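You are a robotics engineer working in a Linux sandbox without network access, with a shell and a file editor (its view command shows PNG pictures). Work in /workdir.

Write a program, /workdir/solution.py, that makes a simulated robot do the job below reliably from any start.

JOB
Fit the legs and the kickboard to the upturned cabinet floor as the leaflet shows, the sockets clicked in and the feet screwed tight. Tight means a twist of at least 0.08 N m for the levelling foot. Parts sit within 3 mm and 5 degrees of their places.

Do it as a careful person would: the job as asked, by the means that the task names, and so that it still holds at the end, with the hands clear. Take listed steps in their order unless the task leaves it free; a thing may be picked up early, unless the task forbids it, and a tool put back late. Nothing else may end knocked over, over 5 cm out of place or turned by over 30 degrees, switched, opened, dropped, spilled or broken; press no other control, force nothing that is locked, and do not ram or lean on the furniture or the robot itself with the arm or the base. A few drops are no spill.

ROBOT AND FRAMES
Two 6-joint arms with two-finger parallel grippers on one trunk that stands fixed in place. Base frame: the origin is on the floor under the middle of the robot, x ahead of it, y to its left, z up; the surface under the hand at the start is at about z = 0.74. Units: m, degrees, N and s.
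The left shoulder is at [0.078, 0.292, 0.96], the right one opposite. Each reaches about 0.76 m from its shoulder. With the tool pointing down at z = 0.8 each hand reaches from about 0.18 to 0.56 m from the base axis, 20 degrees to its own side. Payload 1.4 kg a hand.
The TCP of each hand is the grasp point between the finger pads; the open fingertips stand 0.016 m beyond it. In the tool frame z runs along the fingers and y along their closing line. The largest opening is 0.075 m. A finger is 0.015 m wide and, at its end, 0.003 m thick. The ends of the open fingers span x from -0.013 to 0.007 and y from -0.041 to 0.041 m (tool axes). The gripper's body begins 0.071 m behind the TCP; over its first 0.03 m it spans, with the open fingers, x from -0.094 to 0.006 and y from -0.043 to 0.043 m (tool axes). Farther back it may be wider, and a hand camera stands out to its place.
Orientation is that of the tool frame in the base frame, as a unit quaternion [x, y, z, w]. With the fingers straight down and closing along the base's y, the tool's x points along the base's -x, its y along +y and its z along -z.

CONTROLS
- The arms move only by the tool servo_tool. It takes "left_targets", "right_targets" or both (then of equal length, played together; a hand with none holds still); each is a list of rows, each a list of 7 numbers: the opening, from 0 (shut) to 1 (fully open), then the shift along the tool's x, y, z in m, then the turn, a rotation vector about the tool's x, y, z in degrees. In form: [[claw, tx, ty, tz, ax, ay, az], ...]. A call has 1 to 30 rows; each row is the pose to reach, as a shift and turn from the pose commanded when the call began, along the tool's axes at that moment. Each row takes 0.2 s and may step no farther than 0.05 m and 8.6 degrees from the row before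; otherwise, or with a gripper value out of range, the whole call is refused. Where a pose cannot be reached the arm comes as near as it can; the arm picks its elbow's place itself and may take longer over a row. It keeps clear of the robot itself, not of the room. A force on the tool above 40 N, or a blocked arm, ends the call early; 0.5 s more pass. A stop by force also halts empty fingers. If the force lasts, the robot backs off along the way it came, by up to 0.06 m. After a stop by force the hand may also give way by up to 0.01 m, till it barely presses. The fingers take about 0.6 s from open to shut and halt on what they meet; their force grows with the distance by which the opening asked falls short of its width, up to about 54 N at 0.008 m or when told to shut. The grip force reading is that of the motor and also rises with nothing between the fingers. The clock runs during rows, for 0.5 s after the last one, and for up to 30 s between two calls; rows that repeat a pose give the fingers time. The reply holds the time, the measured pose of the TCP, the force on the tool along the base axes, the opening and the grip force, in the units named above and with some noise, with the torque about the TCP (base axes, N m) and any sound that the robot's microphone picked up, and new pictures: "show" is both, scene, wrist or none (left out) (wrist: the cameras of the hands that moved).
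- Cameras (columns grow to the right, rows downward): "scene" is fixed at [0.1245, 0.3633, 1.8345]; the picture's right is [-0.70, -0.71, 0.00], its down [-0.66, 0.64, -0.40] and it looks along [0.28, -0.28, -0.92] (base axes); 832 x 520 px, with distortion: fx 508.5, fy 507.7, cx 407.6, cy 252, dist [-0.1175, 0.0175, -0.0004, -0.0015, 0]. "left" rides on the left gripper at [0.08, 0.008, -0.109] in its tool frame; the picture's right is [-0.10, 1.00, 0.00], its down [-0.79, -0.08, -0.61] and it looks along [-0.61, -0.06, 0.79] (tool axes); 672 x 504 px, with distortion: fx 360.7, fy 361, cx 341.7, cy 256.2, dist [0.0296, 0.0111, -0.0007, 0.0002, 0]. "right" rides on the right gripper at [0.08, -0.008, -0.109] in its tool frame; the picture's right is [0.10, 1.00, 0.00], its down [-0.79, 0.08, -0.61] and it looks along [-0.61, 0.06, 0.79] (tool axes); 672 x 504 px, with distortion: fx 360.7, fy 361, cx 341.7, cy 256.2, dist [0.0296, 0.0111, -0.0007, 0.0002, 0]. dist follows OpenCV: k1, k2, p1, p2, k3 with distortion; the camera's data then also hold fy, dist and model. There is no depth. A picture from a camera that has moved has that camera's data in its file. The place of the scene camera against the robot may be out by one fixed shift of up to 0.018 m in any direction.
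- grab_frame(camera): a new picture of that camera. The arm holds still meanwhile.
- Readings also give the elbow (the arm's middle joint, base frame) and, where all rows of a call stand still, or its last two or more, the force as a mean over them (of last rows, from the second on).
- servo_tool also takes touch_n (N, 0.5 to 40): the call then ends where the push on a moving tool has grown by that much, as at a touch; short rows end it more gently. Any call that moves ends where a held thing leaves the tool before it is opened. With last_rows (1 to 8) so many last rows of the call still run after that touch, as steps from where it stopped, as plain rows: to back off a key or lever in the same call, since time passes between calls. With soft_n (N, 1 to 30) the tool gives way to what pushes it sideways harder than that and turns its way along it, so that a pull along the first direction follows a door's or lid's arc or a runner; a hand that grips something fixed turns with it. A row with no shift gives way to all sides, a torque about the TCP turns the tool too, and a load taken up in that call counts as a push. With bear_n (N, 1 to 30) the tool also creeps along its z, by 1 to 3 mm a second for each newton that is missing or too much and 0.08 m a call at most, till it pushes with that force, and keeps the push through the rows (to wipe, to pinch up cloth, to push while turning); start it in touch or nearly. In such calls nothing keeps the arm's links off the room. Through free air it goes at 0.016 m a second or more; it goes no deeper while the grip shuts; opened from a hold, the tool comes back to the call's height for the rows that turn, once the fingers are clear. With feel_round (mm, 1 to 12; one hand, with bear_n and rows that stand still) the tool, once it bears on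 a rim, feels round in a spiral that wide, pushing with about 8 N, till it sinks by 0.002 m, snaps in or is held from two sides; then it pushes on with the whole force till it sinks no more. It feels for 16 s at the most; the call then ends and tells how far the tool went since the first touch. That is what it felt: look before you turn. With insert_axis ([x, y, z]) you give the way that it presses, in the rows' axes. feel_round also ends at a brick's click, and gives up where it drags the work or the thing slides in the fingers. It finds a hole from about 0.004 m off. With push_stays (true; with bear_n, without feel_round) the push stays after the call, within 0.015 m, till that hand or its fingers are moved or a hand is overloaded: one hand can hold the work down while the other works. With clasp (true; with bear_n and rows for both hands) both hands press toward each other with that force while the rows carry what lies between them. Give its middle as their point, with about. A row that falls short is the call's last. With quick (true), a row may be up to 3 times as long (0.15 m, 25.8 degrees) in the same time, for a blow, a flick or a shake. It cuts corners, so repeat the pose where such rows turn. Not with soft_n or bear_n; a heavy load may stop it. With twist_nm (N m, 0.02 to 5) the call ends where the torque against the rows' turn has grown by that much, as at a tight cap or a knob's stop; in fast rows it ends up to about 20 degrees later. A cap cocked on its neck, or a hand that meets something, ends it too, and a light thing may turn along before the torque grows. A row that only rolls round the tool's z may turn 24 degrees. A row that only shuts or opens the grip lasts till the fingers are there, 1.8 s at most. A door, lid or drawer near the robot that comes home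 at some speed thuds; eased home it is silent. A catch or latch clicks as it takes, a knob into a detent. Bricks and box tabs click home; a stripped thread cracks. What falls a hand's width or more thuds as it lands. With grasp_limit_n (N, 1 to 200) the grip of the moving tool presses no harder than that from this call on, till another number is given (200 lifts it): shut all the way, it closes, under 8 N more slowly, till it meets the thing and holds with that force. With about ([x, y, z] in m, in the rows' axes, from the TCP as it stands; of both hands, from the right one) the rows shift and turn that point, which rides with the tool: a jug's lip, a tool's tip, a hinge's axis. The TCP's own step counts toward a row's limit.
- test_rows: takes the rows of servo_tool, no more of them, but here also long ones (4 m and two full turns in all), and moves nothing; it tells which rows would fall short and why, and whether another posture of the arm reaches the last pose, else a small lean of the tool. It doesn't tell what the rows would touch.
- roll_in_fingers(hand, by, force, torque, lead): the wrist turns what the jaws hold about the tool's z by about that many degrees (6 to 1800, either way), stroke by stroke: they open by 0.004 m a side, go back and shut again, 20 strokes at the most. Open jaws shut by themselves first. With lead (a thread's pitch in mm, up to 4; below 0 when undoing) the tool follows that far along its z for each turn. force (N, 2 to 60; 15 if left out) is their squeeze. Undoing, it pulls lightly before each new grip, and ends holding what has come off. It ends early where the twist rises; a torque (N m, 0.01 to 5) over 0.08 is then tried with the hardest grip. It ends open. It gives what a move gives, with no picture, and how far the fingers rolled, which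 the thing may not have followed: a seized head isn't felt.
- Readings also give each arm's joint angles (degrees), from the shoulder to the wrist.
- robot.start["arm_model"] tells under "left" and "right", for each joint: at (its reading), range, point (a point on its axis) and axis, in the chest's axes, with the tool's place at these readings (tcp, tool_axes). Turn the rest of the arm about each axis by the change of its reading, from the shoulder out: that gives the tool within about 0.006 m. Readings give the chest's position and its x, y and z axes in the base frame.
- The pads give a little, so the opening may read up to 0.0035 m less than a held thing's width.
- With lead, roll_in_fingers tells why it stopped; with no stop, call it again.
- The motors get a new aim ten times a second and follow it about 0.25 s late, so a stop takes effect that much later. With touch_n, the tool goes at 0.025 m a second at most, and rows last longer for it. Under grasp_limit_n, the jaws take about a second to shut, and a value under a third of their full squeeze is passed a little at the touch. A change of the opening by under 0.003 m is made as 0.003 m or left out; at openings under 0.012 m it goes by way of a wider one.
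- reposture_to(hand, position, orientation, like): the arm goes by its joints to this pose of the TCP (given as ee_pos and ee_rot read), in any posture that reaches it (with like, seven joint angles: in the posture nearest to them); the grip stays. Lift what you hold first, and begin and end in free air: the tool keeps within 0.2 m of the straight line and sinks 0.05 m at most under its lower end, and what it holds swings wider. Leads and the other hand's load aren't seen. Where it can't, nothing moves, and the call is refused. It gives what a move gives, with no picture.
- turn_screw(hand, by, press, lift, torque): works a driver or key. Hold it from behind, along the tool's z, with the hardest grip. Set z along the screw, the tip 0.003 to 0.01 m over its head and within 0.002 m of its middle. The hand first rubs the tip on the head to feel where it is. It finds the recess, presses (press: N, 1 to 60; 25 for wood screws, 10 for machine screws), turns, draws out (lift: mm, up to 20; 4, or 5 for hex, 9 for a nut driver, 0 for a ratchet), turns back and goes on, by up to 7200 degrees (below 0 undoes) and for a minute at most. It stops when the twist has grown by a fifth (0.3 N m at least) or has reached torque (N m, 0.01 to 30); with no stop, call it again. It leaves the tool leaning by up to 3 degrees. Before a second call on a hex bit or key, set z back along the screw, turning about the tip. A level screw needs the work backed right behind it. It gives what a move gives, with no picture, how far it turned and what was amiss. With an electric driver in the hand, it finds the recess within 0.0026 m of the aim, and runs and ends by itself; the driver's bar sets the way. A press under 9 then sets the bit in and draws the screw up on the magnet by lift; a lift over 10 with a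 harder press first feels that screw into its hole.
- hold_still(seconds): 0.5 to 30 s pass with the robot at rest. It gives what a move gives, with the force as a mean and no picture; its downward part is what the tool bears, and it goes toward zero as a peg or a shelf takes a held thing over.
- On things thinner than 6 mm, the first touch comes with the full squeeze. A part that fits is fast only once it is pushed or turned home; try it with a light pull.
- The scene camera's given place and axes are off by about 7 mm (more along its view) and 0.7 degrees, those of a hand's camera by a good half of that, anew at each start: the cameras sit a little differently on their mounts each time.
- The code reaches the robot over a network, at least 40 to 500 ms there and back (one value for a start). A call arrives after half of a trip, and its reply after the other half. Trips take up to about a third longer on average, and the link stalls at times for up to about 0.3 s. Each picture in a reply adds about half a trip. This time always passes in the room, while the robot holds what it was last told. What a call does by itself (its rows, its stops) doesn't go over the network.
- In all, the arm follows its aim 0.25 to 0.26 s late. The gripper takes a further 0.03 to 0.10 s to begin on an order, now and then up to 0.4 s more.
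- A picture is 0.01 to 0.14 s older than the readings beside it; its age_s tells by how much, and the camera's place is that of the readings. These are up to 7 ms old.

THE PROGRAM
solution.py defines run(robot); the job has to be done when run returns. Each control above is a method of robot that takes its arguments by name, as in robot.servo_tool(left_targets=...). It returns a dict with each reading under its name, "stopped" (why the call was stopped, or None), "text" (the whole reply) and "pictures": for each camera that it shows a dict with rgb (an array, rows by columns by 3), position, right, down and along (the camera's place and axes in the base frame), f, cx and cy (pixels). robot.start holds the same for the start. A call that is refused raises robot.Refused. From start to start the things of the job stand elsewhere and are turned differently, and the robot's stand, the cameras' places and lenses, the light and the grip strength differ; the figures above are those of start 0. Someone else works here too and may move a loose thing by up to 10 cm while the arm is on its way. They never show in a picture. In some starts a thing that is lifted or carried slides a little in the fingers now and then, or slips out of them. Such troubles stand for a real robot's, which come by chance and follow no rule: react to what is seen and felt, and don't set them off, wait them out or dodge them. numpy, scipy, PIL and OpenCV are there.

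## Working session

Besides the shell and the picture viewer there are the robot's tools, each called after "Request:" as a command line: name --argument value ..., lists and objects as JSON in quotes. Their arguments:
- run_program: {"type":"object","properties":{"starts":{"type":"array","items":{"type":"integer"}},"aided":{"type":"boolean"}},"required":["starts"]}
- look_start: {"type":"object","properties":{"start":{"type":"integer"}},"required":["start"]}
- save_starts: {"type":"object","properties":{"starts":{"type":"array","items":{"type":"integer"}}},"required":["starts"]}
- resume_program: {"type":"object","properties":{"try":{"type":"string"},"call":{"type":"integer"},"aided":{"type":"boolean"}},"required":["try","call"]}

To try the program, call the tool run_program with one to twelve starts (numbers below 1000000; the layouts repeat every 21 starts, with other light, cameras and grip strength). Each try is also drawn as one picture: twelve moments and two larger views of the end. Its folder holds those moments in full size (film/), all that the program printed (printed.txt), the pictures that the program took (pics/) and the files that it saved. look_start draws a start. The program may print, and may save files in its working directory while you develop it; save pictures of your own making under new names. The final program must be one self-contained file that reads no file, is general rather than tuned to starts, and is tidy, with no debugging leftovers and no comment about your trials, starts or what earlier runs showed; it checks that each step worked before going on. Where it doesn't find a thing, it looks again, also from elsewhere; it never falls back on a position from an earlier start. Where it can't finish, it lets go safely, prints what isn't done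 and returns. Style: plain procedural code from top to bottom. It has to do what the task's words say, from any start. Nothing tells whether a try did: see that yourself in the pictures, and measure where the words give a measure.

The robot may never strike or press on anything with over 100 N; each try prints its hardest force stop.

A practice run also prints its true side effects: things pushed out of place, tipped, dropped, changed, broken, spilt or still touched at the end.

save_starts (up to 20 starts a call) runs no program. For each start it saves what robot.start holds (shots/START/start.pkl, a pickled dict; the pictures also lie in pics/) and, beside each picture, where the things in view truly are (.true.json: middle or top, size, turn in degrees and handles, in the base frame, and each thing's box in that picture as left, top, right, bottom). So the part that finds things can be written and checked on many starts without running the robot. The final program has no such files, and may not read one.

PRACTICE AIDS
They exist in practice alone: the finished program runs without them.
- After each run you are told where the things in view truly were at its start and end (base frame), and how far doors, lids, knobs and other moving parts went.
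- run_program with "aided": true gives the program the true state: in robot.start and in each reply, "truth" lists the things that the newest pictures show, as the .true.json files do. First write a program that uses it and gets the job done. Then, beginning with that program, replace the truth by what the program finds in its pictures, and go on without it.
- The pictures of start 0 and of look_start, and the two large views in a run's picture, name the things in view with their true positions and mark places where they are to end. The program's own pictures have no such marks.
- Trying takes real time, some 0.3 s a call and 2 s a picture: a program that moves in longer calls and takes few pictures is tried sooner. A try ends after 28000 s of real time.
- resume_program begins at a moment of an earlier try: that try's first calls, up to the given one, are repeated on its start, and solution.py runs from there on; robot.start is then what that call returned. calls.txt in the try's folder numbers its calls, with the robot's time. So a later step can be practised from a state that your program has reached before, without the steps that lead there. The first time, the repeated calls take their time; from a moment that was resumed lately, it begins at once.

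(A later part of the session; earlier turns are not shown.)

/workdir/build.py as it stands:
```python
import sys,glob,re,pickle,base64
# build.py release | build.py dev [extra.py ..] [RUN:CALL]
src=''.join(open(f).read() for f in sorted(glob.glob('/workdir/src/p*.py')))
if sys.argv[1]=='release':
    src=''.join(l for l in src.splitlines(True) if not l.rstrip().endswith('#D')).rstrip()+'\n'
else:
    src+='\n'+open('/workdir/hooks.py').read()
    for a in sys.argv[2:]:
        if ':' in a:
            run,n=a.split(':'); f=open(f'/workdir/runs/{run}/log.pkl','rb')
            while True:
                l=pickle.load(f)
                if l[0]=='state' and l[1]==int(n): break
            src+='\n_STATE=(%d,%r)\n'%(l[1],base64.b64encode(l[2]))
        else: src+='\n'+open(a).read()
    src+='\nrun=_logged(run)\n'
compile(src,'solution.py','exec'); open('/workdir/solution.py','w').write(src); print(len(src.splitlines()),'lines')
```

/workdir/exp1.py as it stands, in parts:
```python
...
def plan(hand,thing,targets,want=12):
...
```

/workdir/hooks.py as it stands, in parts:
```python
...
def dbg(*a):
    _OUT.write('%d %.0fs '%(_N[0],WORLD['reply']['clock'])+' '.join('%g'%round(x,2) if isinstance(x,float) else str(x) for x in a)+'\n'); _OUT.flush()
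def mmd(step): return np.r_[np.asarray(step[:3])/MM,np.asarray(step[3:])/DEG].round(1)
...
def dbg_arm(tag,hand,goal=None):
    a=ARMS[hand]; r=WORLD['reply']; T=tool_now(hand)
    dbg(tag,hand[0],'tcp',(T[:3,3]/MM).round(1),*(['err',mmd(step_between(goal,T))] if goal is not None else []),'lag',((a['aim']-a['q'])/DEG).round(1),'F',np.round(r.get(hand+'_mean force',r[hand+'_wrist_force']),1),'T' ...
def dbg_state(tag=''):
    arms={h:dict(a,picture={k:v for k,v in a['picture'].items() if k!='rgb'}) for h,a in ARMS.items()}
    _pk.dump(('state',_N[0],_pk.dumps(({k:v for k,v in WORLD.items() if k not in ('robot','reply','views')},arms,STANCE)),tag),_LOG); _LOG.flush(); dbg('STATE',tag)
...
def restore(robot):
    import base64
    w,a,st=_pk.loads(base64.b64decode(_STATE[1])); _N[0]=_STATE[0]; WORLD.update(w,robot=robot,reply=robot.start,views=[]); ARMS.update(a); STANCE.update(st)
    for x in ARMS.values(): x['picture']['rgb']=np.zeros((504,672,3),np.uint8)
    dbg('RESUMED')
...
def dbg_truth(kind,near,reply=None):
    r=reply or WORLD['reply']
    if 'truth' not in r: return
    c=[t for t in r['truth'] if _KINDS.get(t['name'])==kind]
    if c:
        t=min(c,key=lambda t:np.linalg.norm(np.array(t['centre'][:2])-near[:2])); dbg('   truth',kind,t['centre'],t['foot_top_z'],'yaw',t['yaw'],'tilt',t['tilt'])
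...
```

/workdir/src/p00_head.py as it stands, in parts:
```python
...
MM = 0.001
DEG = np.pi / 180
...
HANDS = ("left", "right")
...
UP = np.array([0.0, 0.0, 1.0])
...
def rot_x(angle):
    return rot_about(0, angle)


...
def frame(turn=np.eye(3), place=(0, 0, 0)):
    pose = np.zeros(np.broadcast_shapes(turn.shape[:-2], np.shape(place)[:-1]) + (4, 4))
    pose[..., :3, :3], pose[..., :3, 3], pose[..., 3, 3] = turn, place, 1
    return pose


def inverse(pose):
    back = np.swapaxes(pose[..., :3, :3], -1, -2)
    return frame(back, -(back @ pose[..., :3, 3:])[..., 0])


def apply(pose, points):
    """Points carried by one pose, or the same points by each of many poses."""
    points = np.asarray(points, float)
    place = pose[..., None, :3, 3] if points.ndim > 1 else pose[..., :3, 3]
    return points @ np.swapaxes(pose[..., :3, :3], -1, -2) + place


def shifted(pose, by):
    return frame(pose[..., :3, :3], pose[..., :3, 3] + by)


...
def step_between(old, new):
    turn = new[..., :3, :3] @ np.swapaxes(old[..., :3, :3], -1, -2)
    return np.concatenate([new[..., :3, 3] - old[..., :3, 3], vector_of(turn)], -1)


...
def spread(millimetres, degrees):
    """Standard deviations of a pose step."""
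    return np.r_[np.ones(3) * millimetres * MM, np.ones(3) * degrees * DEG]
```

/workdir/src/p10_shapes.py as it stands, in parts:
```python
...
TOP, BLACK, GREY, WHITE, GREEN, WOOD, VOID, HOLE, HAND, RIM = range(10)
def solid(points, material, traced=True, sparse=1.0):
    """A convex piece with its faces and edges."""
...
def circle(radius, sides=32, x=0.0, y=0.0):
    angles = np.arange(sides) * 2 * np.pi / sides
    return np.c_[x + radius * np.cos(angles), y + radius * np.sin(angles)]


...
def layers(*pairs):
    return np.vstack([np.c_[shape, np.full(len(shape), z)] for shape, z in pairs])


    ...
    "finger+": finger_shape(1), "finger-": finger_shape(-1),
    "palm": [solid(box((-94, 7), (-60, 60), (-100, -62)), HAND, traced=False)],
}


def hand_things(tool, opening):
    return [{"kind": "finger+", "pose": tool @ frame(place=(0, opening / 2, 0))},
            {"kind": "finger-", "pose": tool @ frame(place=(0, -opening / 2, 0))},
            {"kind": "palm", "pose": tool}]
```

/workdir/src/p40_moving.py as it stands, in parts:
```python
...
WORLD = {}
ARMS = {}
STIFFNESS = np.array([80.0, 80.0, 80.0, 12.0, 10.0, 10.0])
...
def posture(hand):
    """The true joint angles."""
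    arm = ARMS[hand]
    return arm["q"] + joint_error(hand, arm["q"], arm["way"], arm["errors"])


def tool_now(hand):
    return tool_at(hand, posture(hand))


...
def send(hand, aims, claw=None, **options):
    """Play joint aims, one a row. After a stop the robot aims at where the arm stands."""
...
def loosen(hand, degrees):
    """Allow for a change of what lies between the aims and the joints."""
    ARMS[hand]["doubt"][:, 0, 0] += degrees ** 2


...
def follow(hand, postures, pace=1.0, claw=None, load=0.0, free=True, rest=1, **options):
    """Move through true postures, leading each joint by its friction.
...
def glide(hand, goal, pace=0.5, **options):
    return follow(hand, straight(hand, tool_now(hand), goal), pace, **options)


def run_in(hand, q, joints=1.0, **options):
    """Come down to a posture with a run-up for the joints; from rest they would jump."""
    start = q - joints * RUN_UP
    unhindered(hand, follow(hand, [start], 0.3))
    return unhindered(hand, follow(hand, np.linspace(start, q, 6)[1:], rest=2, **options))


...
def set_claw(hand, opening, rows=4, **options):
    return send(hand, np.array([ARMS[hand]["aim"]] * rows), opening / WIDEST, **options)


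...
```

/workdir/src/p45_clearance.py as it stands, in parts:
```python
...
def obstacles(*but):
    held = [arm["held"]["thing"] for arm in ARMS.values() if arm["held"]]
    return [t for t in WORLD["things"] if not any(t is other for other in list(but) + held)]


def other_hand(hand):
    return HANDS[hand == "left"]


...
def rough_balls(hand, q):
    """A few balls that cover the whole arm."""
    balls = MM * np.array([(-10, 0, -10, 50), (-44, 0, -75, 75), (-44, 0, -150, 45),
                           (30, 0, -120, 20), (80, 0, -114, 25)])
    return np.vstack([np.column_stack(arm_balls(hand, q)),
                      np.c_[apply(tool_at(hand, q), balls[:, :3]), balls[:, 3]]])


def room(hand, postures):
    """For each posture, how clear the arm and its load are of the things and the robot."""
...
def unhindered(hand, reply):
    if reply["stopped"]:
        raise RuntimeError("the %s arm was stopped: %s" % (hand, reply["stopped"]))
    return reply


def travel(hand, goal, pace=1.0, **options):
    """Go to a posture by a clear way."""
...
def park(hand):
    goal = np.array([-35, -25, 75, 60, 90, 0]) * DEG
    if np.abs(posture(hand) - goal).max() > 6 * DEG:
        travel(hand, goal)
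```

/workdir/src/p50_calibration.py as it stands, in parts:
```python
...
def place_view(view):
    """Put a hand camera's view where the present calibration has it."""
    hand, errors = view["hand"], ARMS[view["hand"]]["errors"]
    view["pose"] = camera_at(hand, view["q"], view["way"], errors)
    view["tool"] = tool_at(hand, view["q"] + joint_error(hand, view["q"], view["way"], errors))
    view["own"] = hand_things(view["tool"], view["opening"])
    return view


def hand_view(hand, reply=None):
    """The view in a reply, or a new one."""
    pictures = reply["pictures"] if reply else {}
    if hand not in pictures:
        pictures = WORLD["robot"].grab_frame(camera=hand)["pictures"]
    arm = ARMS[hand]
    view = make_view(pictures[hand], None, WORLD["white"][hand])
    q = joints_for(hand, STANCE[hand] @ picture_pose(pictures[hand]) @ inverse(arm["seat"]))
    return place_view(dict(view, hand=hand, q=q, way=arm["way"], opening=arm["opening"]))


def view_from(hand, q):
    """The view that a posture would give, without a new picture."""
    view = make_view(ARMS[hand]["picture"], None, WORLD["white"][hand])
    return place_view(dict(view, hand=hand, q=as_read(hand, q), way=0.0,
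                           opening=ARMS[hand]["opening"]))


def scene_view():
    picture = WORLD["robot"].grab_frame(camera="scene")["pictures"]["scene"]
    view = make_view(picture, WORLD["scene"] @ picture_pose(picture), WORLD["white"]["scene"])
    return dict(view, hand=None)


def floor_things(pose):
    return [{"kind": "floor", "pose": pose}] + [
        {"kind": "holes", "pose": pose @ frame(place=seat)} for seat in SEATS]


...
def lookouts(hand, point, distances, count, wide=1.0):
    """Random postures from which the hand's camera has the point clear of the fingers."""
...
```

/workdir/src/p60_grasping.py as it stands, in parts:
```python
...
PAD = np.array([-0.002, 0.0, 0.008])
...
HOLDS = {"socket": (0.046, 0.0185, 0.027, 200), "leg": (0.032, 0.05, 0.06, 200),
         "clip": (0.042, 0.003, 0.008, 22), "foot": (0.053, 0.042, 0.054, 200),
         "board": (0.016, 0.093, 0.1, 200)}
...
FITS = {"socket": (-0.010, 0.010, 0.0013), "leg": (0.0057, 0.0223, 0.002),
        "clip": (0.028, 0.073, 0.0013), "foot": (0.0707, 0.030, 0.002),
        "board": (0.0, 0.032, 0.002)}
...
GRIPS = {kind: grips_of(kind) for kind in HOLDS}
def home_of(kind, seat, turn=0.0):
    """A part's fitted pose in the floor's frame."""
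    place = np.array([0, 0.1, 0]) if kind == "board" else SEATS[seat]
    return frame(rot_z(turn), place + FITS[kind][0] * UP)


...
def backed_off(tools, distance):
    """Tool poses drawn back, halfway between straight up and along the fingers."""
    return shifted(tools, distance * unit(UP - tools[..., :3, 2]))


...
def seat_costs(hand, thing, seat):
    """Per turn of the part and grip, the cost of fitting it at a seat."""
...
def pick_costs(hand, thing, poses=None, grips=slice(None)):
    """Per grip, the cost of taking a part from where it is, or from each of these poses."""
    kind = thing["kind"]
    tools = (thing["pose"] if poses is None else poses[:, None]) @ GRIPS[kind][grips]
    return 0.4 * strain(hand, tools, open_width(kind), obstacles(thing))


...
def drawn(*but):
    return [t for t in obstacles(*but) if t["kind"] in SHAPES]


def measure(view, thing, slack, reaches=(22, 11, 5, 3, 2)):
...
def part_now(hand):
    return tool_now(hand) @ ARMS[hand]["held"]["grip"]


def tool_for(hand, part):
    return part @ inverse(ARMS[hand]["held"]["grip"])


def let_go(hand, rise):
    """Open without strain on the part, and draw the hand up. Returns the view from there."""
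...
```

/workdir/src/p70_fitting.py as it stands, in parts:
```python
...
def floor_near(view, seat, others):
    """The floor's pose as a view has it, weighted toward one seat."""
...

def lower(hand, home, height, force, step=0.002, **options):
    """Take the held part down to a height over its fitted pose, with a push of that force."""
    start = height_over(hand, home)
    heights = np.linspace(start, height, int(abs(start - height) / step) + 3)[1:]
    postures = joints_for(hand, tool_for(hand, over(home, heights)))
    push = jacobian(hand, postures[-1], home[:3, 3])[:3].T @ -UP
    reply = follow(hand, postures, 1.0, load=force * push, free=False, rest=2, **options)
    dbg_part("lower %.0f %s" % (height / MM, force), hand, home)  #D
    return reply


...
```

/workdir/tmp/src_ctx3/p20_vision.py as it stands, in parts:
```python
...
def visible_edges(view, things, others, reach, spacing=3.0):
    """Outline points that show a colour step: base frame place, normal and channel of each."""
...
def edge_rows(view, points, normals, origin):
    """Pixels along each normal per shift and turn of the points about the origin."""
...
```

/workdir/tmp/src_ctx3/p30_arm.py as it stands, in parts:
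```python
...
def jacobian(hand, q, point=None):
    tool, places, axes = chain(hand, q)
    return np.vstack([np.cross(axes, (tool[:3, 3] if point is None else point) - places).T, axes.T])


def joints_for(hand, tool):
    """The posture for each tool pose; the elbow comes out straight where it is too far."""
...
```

```bash
cd /workdir
python3 - <<'E'
def sub(f,a,b):
    s=open(f).read(); assert s.count(a)==1,(f,a); open(f,'w').write(s.replace(a,b))
sub('src/p10_shapes.py','''HAND, traced=False)],
}''','''HAND, traced=False)],
    "link": [solid(layers((circle(30, 6), -42), (circle(54, 8), 0), (circle(30, 6), 42)), HAND,
                   traced=False)],
}''')
sub('src/p50_calibration.py','''    view["own"] = hand_things(view["tool"], view["opening"])
''','''    view["own"] = hand_things(view["tool"], view["opening"]) + view["beside"]
''')
sub('src/p50_calibration.py','''def hand_view(hand, reply=None):''','''def arm_things(hand):
    """Shapes that cover an arm in the other hand's pictures."""
    balls = rough_balls(hand, posture(hand))
    return hand_things(tool_now(hand), ARMS[hand]["opening"]) + [
        {"kind": "link", "pose": frame(place=ball[:3])} for ball in np.delete(balls, 7, 0)]


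def hand_view(hand, reply=None):''')
sub('src/p50_calibration.py','''way=arm["way"], opening=arm["opening"]))''','''way=arm["way"], opening=arm["opening"],
                           beside=arm_things(other_hand(hand))))''')
sub('src/p50_calibration.py','''                           opening=ARMS[hand]["opening"]))''','''                           opening=ARMS[hand]["opening"], beside=arm_things(other_hand(hand))))''')
s=open('src/p50_calibration.py').read(); i=s.index('def scene_view'); j=s.index('def floor_things'); open('src/p50_calibration.py','w').write(s[:i]+s[j:])
sub('src/p60_grasping.py','"foot": (0.0707, 0.030, 0.002)','"foot": (0.0703, 0.030, 0.002)')
sub('src/p60_grasping.py','np.array([0, 0.1, 0]) if kind','np.array([0, 0.0995, 0]) if kind')
sub('src/p70_fitting.py','''def lower(hand, home, height, force, step=0.002, **options):''','''def lower(hand, home, height, force, side=0.0, step=0.002, **options):''')
sub('src/p70_fitting.py','''    push = jacobian(hand, postures[-1], home[:3, 3])[:3].T @ -UP
    reply = follow(hand, postures, 1.0, load=force * push, free=False, rest=2, **options)''','''    load = jacobian(hand, postures[-1], home[:3, 3])[:3].T @ (side - force * UP)
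    reply = follow(hand, postures, 1.0, load=load, free=False, rest=2, **options)''')
E
cat > src/p80_board.py <<'E'


# ---------------------------------------------------------------- the kickboard

def leaned(pose, lean):
    """The board's pose when its top is drawn toward the robot; its stand tips along."""
    side = np.sign(pose[0, 1])
    rise = 0.029 * np.sin(np.maximum(lean - 8 * DEG, 0))
    return shifted(pose @ frame(rot_x(side * lean)), np.multiply.outer(rise, UP))


def caging(pose, lean, grip):
    """The tool pose that has the board's top between open fingers before it is leaned."""
    pad = apply(grip, PAD)
    start, end = apply(pose, pad), apply(leaned(pose, lean), pad)
    place = start + (end - start) * min(1.0, 0.014 / (np.linalg.norm(end - start) + 1e-9))
    tool = leaned(pose, lean + 0.3 * max(lean - 8 * DEG, 0)) @ grip
    return frame(tool[:3, :3], place) @ frame(place=-PAD)


def board_plan(board):
    leans = np.arange(0, 25, 2) * DEG
    best = None
    for hand in HANDS:
        costs = pick_costs(hand, board, leaned(board["pose"], leans)) + 0.4 * leans[:, None]
        costs = costs + seat_costs(hand, board, 0)[1] + 2 * np.abs(apply(GRIPS["board"], PAD)[:, 0])
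        lean, grip = np.unravel_index(costs.argmin(), costs.shape)
        if costs.min() < (best["cost"] if best else np.inf):
            best = {"hand": hand, "thing": board, "cost": costs.min(), "lean": leans[lean],
                    "grip": GRIPS["board"][grip]}
    return best


def take_board(plan):
    hand, board = plan["hand"], plan["thing"]
    tool = caging(board["pose"], plan["lean"], plan["grip"])
    travel(hand, joints_for(hand, backed_off(tool, 0.04)), claw=1.0)
    unhindered(hand, glide(hand, tool, 0.3, rest=2))
    dbg_arm("caged", hand, tool)  #D
    pose = leaned(board["pose"], plan["lean"])
    set_claw(hand, 0.05)
    glide(hand, pose @ plan["grip"], 0.1, claw=0.4, free=False)
    dbg_arm("leaned", hand, pose @ plan["grip"])  #D
    set_claw(hand, 0.0, 6, grasp_limit_n=HOLDS["board"][3], show="both")
    dbg_arm("shut", hand, pose @ plan["grip"])  #D
    if abs(ARMS[hand]["opening"] + 0.001 - HOLDS["board"][0]) > 0.004:
        raise RuntimeError("the fingers missed the board")
    grip = inverse(plan["grip"])
    ARMS[hand]["held"] = {"thing": board, "grip": grip}
    loosen(hand, 1.0)
    weight = jacobian(hand, posture(hand), apply(pose, 0.057 * UP))[:3].T @ (4 * UP)
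    ARMS[hand]["drag"][:, 0] += weight / STIFFNESS
    unhindered(hand, glide(hand, shifted(tool_now(hand), 0.045 * UP), 0.15, show="both"))
    dbg_arm("lifted", hand)  #D


def best_lookout(hand, things, points):
    """A clear posture from which the camera measures the things best at these points."""
    postures = lookouts(hand, points.mean(0), (0.2, 0.36), 2500)
    postures = postures[room(hand, postures) > 0.035][:40]
    doubts = []
    for q in postures:
        view = view_from(hand, q)
        doubt = 0.0
        for group in things:
            edges, normals, _ = visible_edges(view, group, drawn(*sum(things, [])) + sum(
                (other for other in things if other is not group), []), 4, 8.0)
            rows = edge_rows(view, edges, normals, points.mean(0))
            spreads = np.linalg.inv(rows.T @ rows + np.diag(spread(20, 5) ** -2))
            for point in points - points.mean(0):
                carry = np.c_[np.eye(3), np.cross(point, np.eye(3))]
                doubt += np.trace(carry @ spreads @ carry.T)
        doubts.append(doubt)
    if not doubts:
        raise RuntimeError("the %s camera has no place to look from" % hand)
    dbg("lookout", len(doubts), np.sqrt(np.sort(doubts)[:3] / len(points)) / MM)  #D
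    return postures[np.argmin(doubts)]


def floor_group():
    return floor_things(WORLD["floor"]["pose"]) + [
        t for t in obstacles() if "seat" in t and t["kind"] in ("socket", "leg")]


def watch_board(hand):
    """Measure the held board against the floor with the other hand's camera."""
    view = hand_view(other_hand(hand))
    held = ARMS[hand]["held"]
    board = dict(held["thing"], pose=part_now(hand))
    floor = floor_near(view, 2, [board])
    fit = measure(view, board, spread(10, 4))
    if fit["share"] < 0.55:
        raise RuntimeError("the board isn't in the fingers as it was")
    pose = WORLD["floor"]["pose"] @ inverse(floor) @ fit["pose"]
    held["grip"] = inverse(tool_now(hand)) @ pose
    return WORLD["floor"]["pose"] @ home_of("board", 0)
E
cat > exp7.py <<'E'
def err(tag,h,home): dbg(tag,mmd(step_between(np.eye(4),inverse(home)@part_now(h))),'lag',((ARMS[h]['aim']-ARMS[h]['q'])/DEG).round(1))
def run(robot):
    restore(robot)
    for h in HANDS: park(h)
    b=[t for t in WORLD['things'] if t['kind']=='board'][0]
    p=board_plan(b); p['lean']=max(p['lean'],18*DEG); h=p['hand']; w=other_hand(h); dbg('PLAN',h,p['cost'],p['lean']/DEG,joints_for(h,leaned(b['pose'],p['lean'])@p['grip'])/DEG,apply(p['grip'],PAD))
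    take_board(p)
    home=WORLD['floor']['pose']@home_of('board',0)
    start=home@frame(place=(0,.015,.036))
    travel(h,joints_for(h,tool_for(h,start)),.4,show='both'); dbg_truth('board',home[:2,3])
    bb=dict(b,pose=part_now(h))
    travel(w,best_lookout(w,[[bb],floor_group()],apply(home,[(-.115,0,.035),(.115,0,.035)])),rest=2)
    home=watch_board(h); err('first',h,home); dbg_state('board')
    for k in range(4):
        run_in(h,joints_for(h,tool_for(h,home@frame(place=(0,.005,.032))))); err('run_in',h,home)
        home=watch_board(h); err('seen',h,home)
        m=step_between(np.eye(4),inverse(home)@part_now(h))
        if abs(m[0])<.0015 and abs(m[5])<.6*DEG and abs(m[4])<1*DEG: break
    side=-1.5*home[:3,1]
    for z,f in ((.028,0),(.022,0),(.014,0),(.006,0),(-.001,2)):
        lower(h,home@frame(place=(0,-.0013 if z>.01 else 0,0)),z,f,side*(z>.01),step=.001); err('lowered %d'%(z*1000),h,home); home=watch_board(h); err('seen',h,home)
    let_go(h,.04); send(h,np.array([ARMS[h]['aim']]),show='both'); dbg_truth('board',home[:2,3])
E
python3 build.py dev exp7.py 022_start0:197
```

```text
1749 lines
```

Request:
resume_program --try "022_start0" --call 197 --aided true

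```text
start 0: the program ran to its end; ended at 446 s after 9 calls; force stops 0; side effects: lg kick is still touched; picture: runs/025_start0/film.png
truly, at the start (base frame, m): cabinet floor middle [0.317, 0.049, 0.748], turned -93.0 degrees; cabinet leg middle [0.508, 0.284, 0.787], turned 170.0 degrees; cabinet leg middle [0.565, 0.135, 0.787], turned 162.0 degrees; cabinet leg middle [0.429, 0.325, 0.787], turned -28.0 degrees; cabinet leg middle [0.339, 0.521, 0.787], turned -50.0 degrees; plinth clip middle [0.285, -0.186, 0.748], turned -20.0 degrees; plinth clip middle [0.561, -0.202, 0.748], turned -12.0 degrees; green kickboard middle [0.509, 0.03, 0.803], turned -90.0 degrees; leg socket middle [0.214, 0.35, 0.759], turned 32.0 degrees; levelling foot middle [0.574, -0.118, 0.772], turned 23.0 degrees; leg socket middle [0.28, 0.447, 0.759], turned 91.0 degrees; levelling foot middle [0.342, -0.32, 0.772], turned -163.0 degrees; leg socket middle [0.348, 0.312, 0.759], turned 150.0 degrees; levelling foot middle [0.206, -0.189, 0.772], turned 159.0 degrees; leg socket middle [0.45, 0.465, 0.759], turned 35.0 degrees; levelling foot middle [0.393, -0.145, 0.772], turned -37.0 degrees
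truly, at the end (base frame, m): cabinet floor middle [0.317, 0.049, 0.748], turned -93.0 degrees; cabinet leg middle [0.508, 0.284, 0.787], turned 170.0 degrees; cabinet leg middle [0.565, 0.135, 0.787], turned 162.0 degrees; cabinet leg middle [0.363, -0.069, 0.808], turned -93.0 degrees; cabinet leg middle [0.376, 0.161, 0.809], turned -93.0 degrees; plinth clip middle [0.387, 0.16, 0.792], turned -94.0 degrees; plinth clip middle [0.373, -0.069, 0.792], turned -93.0 degrees; green kickboard middle [0.5, 0.035, 0.808], turned -91.0 degrees; leg socket middle [0.214, 0.35, 0.759], turned 32.0 degrees; levelling foot middle [0.574, -0.118, 0.772], turned 23.0 degrees; leg socket middle [0.28, 0.447, 0.759], turned 91.0 degrees; levelling foot middle [0.363, -0.069, 0.87], turned -124.0 degrees; leg socket middle [0.363, -0.068, 0.765], turned 87.0 degrees; levelling foot middle [0.206, -0.189, 0.772], turned 159.0 degrees; leg socket middle [0.375, 0.161, 0.766], turned -3.0 degrees; levelling foot middle [0.393, -0.145, 0.772], turned -37.0 degrees
CRASH aise RuntimeError("the %s arm has no clear way" % hand)
RuntimeError: the left arm has no clear way
```

```bash
cd /workdir; cat runs/025_start0/out.txt | sed -E "s/ at \[[^]]*\].*//; s/tcp \[[^]]*\] //; s/; the commanded.*//" | grep -v "lower " | cut -c1-190
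```

```text
197 424s RESUMED
199 428s PLAN left 0.12 18 [ 35.79  39.55  83.28  34.97  87.14 -56.07] [0.  0.  0.1]
202 437s caged l err [-1.1 -3.5  3.8 -0.2 -0.1 -0.6] lag [-0.4  1.2  1.  -1.3  1.  -0.7] F [-0.2 -1.1  2.8] T [0.0, 0.13, 0.0] o 74.8 0
204 441s leaned l err [ 9.7  0.9 -1.8  0.4 -1.8 -0. ] lag [ 0.6 -1.7  1.4  2.8 -1.3  1.3] F [ 7.6 -3.4 -0.7] T [0.08, 0.03, -0.02] o 30 1.5
205 443s shut l err [14.1  0.6 -0.  -0.1 -2.7  0.7] lag [ 0.8 -1.6  1.4  3.8 -1.6  0.8] F [10.2 -4.3 -0.1] T [0.5, 1.04, 0.18] o 19 54.5
206 446s lifted l lag [ 1.4 -5.  -4.5  3.6  2.6 -0.8] F [  1.7   5.4 -23.3] T [-0.38, 0.8, -0.02] o 17.6 54.2
Traceback (most recent call last):
  File "solution.py", line 1697, in wrapped
    try: run(_Proxy(robot))
         ~~~^^^^^^^^^^^^^^^
  File "solution.py", line 1733, in run
    travel(h,joints_for(h,tool_for(h,start)),.4,show='both'); dbg_truth('board',home[:2,3])
    ~~~~~~^^^^^^^^^^^^^^^^^^^^^^^^^^^^^^^^^^^^^^^^^^^^^^^^^^
  File "solution.py", line 958, in travel
    raise RuntimeError("the %s arm has no clear way" % hand)
RuntimeError: the left arm has no clear way
206 446s STATE 
cpu 5 s
```

```bash
cd /workdir; ls; wc -l src/*
```

```text
an1.py
an10.py
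an11.py
an12.py
an13.py
an14.py
an2.py
an3.py
an4.py
an5.py
an6.py
an7.py
an8.py
an9.py
base0.py
base1.py
build.py
dev.py
exp1.py
exp2.py
exp3.py
exp4.py
exp5.py
exp6.py
exp7.py
fake.py
fg1.py
fitpic.py
hooks.py
kin.py
lib_dev.py
pic.py
pics
replay.py
runs
sh1.py
shapefit.py
sheet.py
shots
solution.py
src
start0
t_floor.py
tmp
  109 src/p00_head.py
  135 src/p10_shapes.py
  209 src/p20_vision.py
   97 src/p30_arm.py
  196 src/p40_moving.py
  222 src/p45_clearance.py
  236 src/p50_calibration.py
  178 src/p60_grasping.py
  160 src/p70_fitting.py
   96 src/p80_board.py
 1638 total
```

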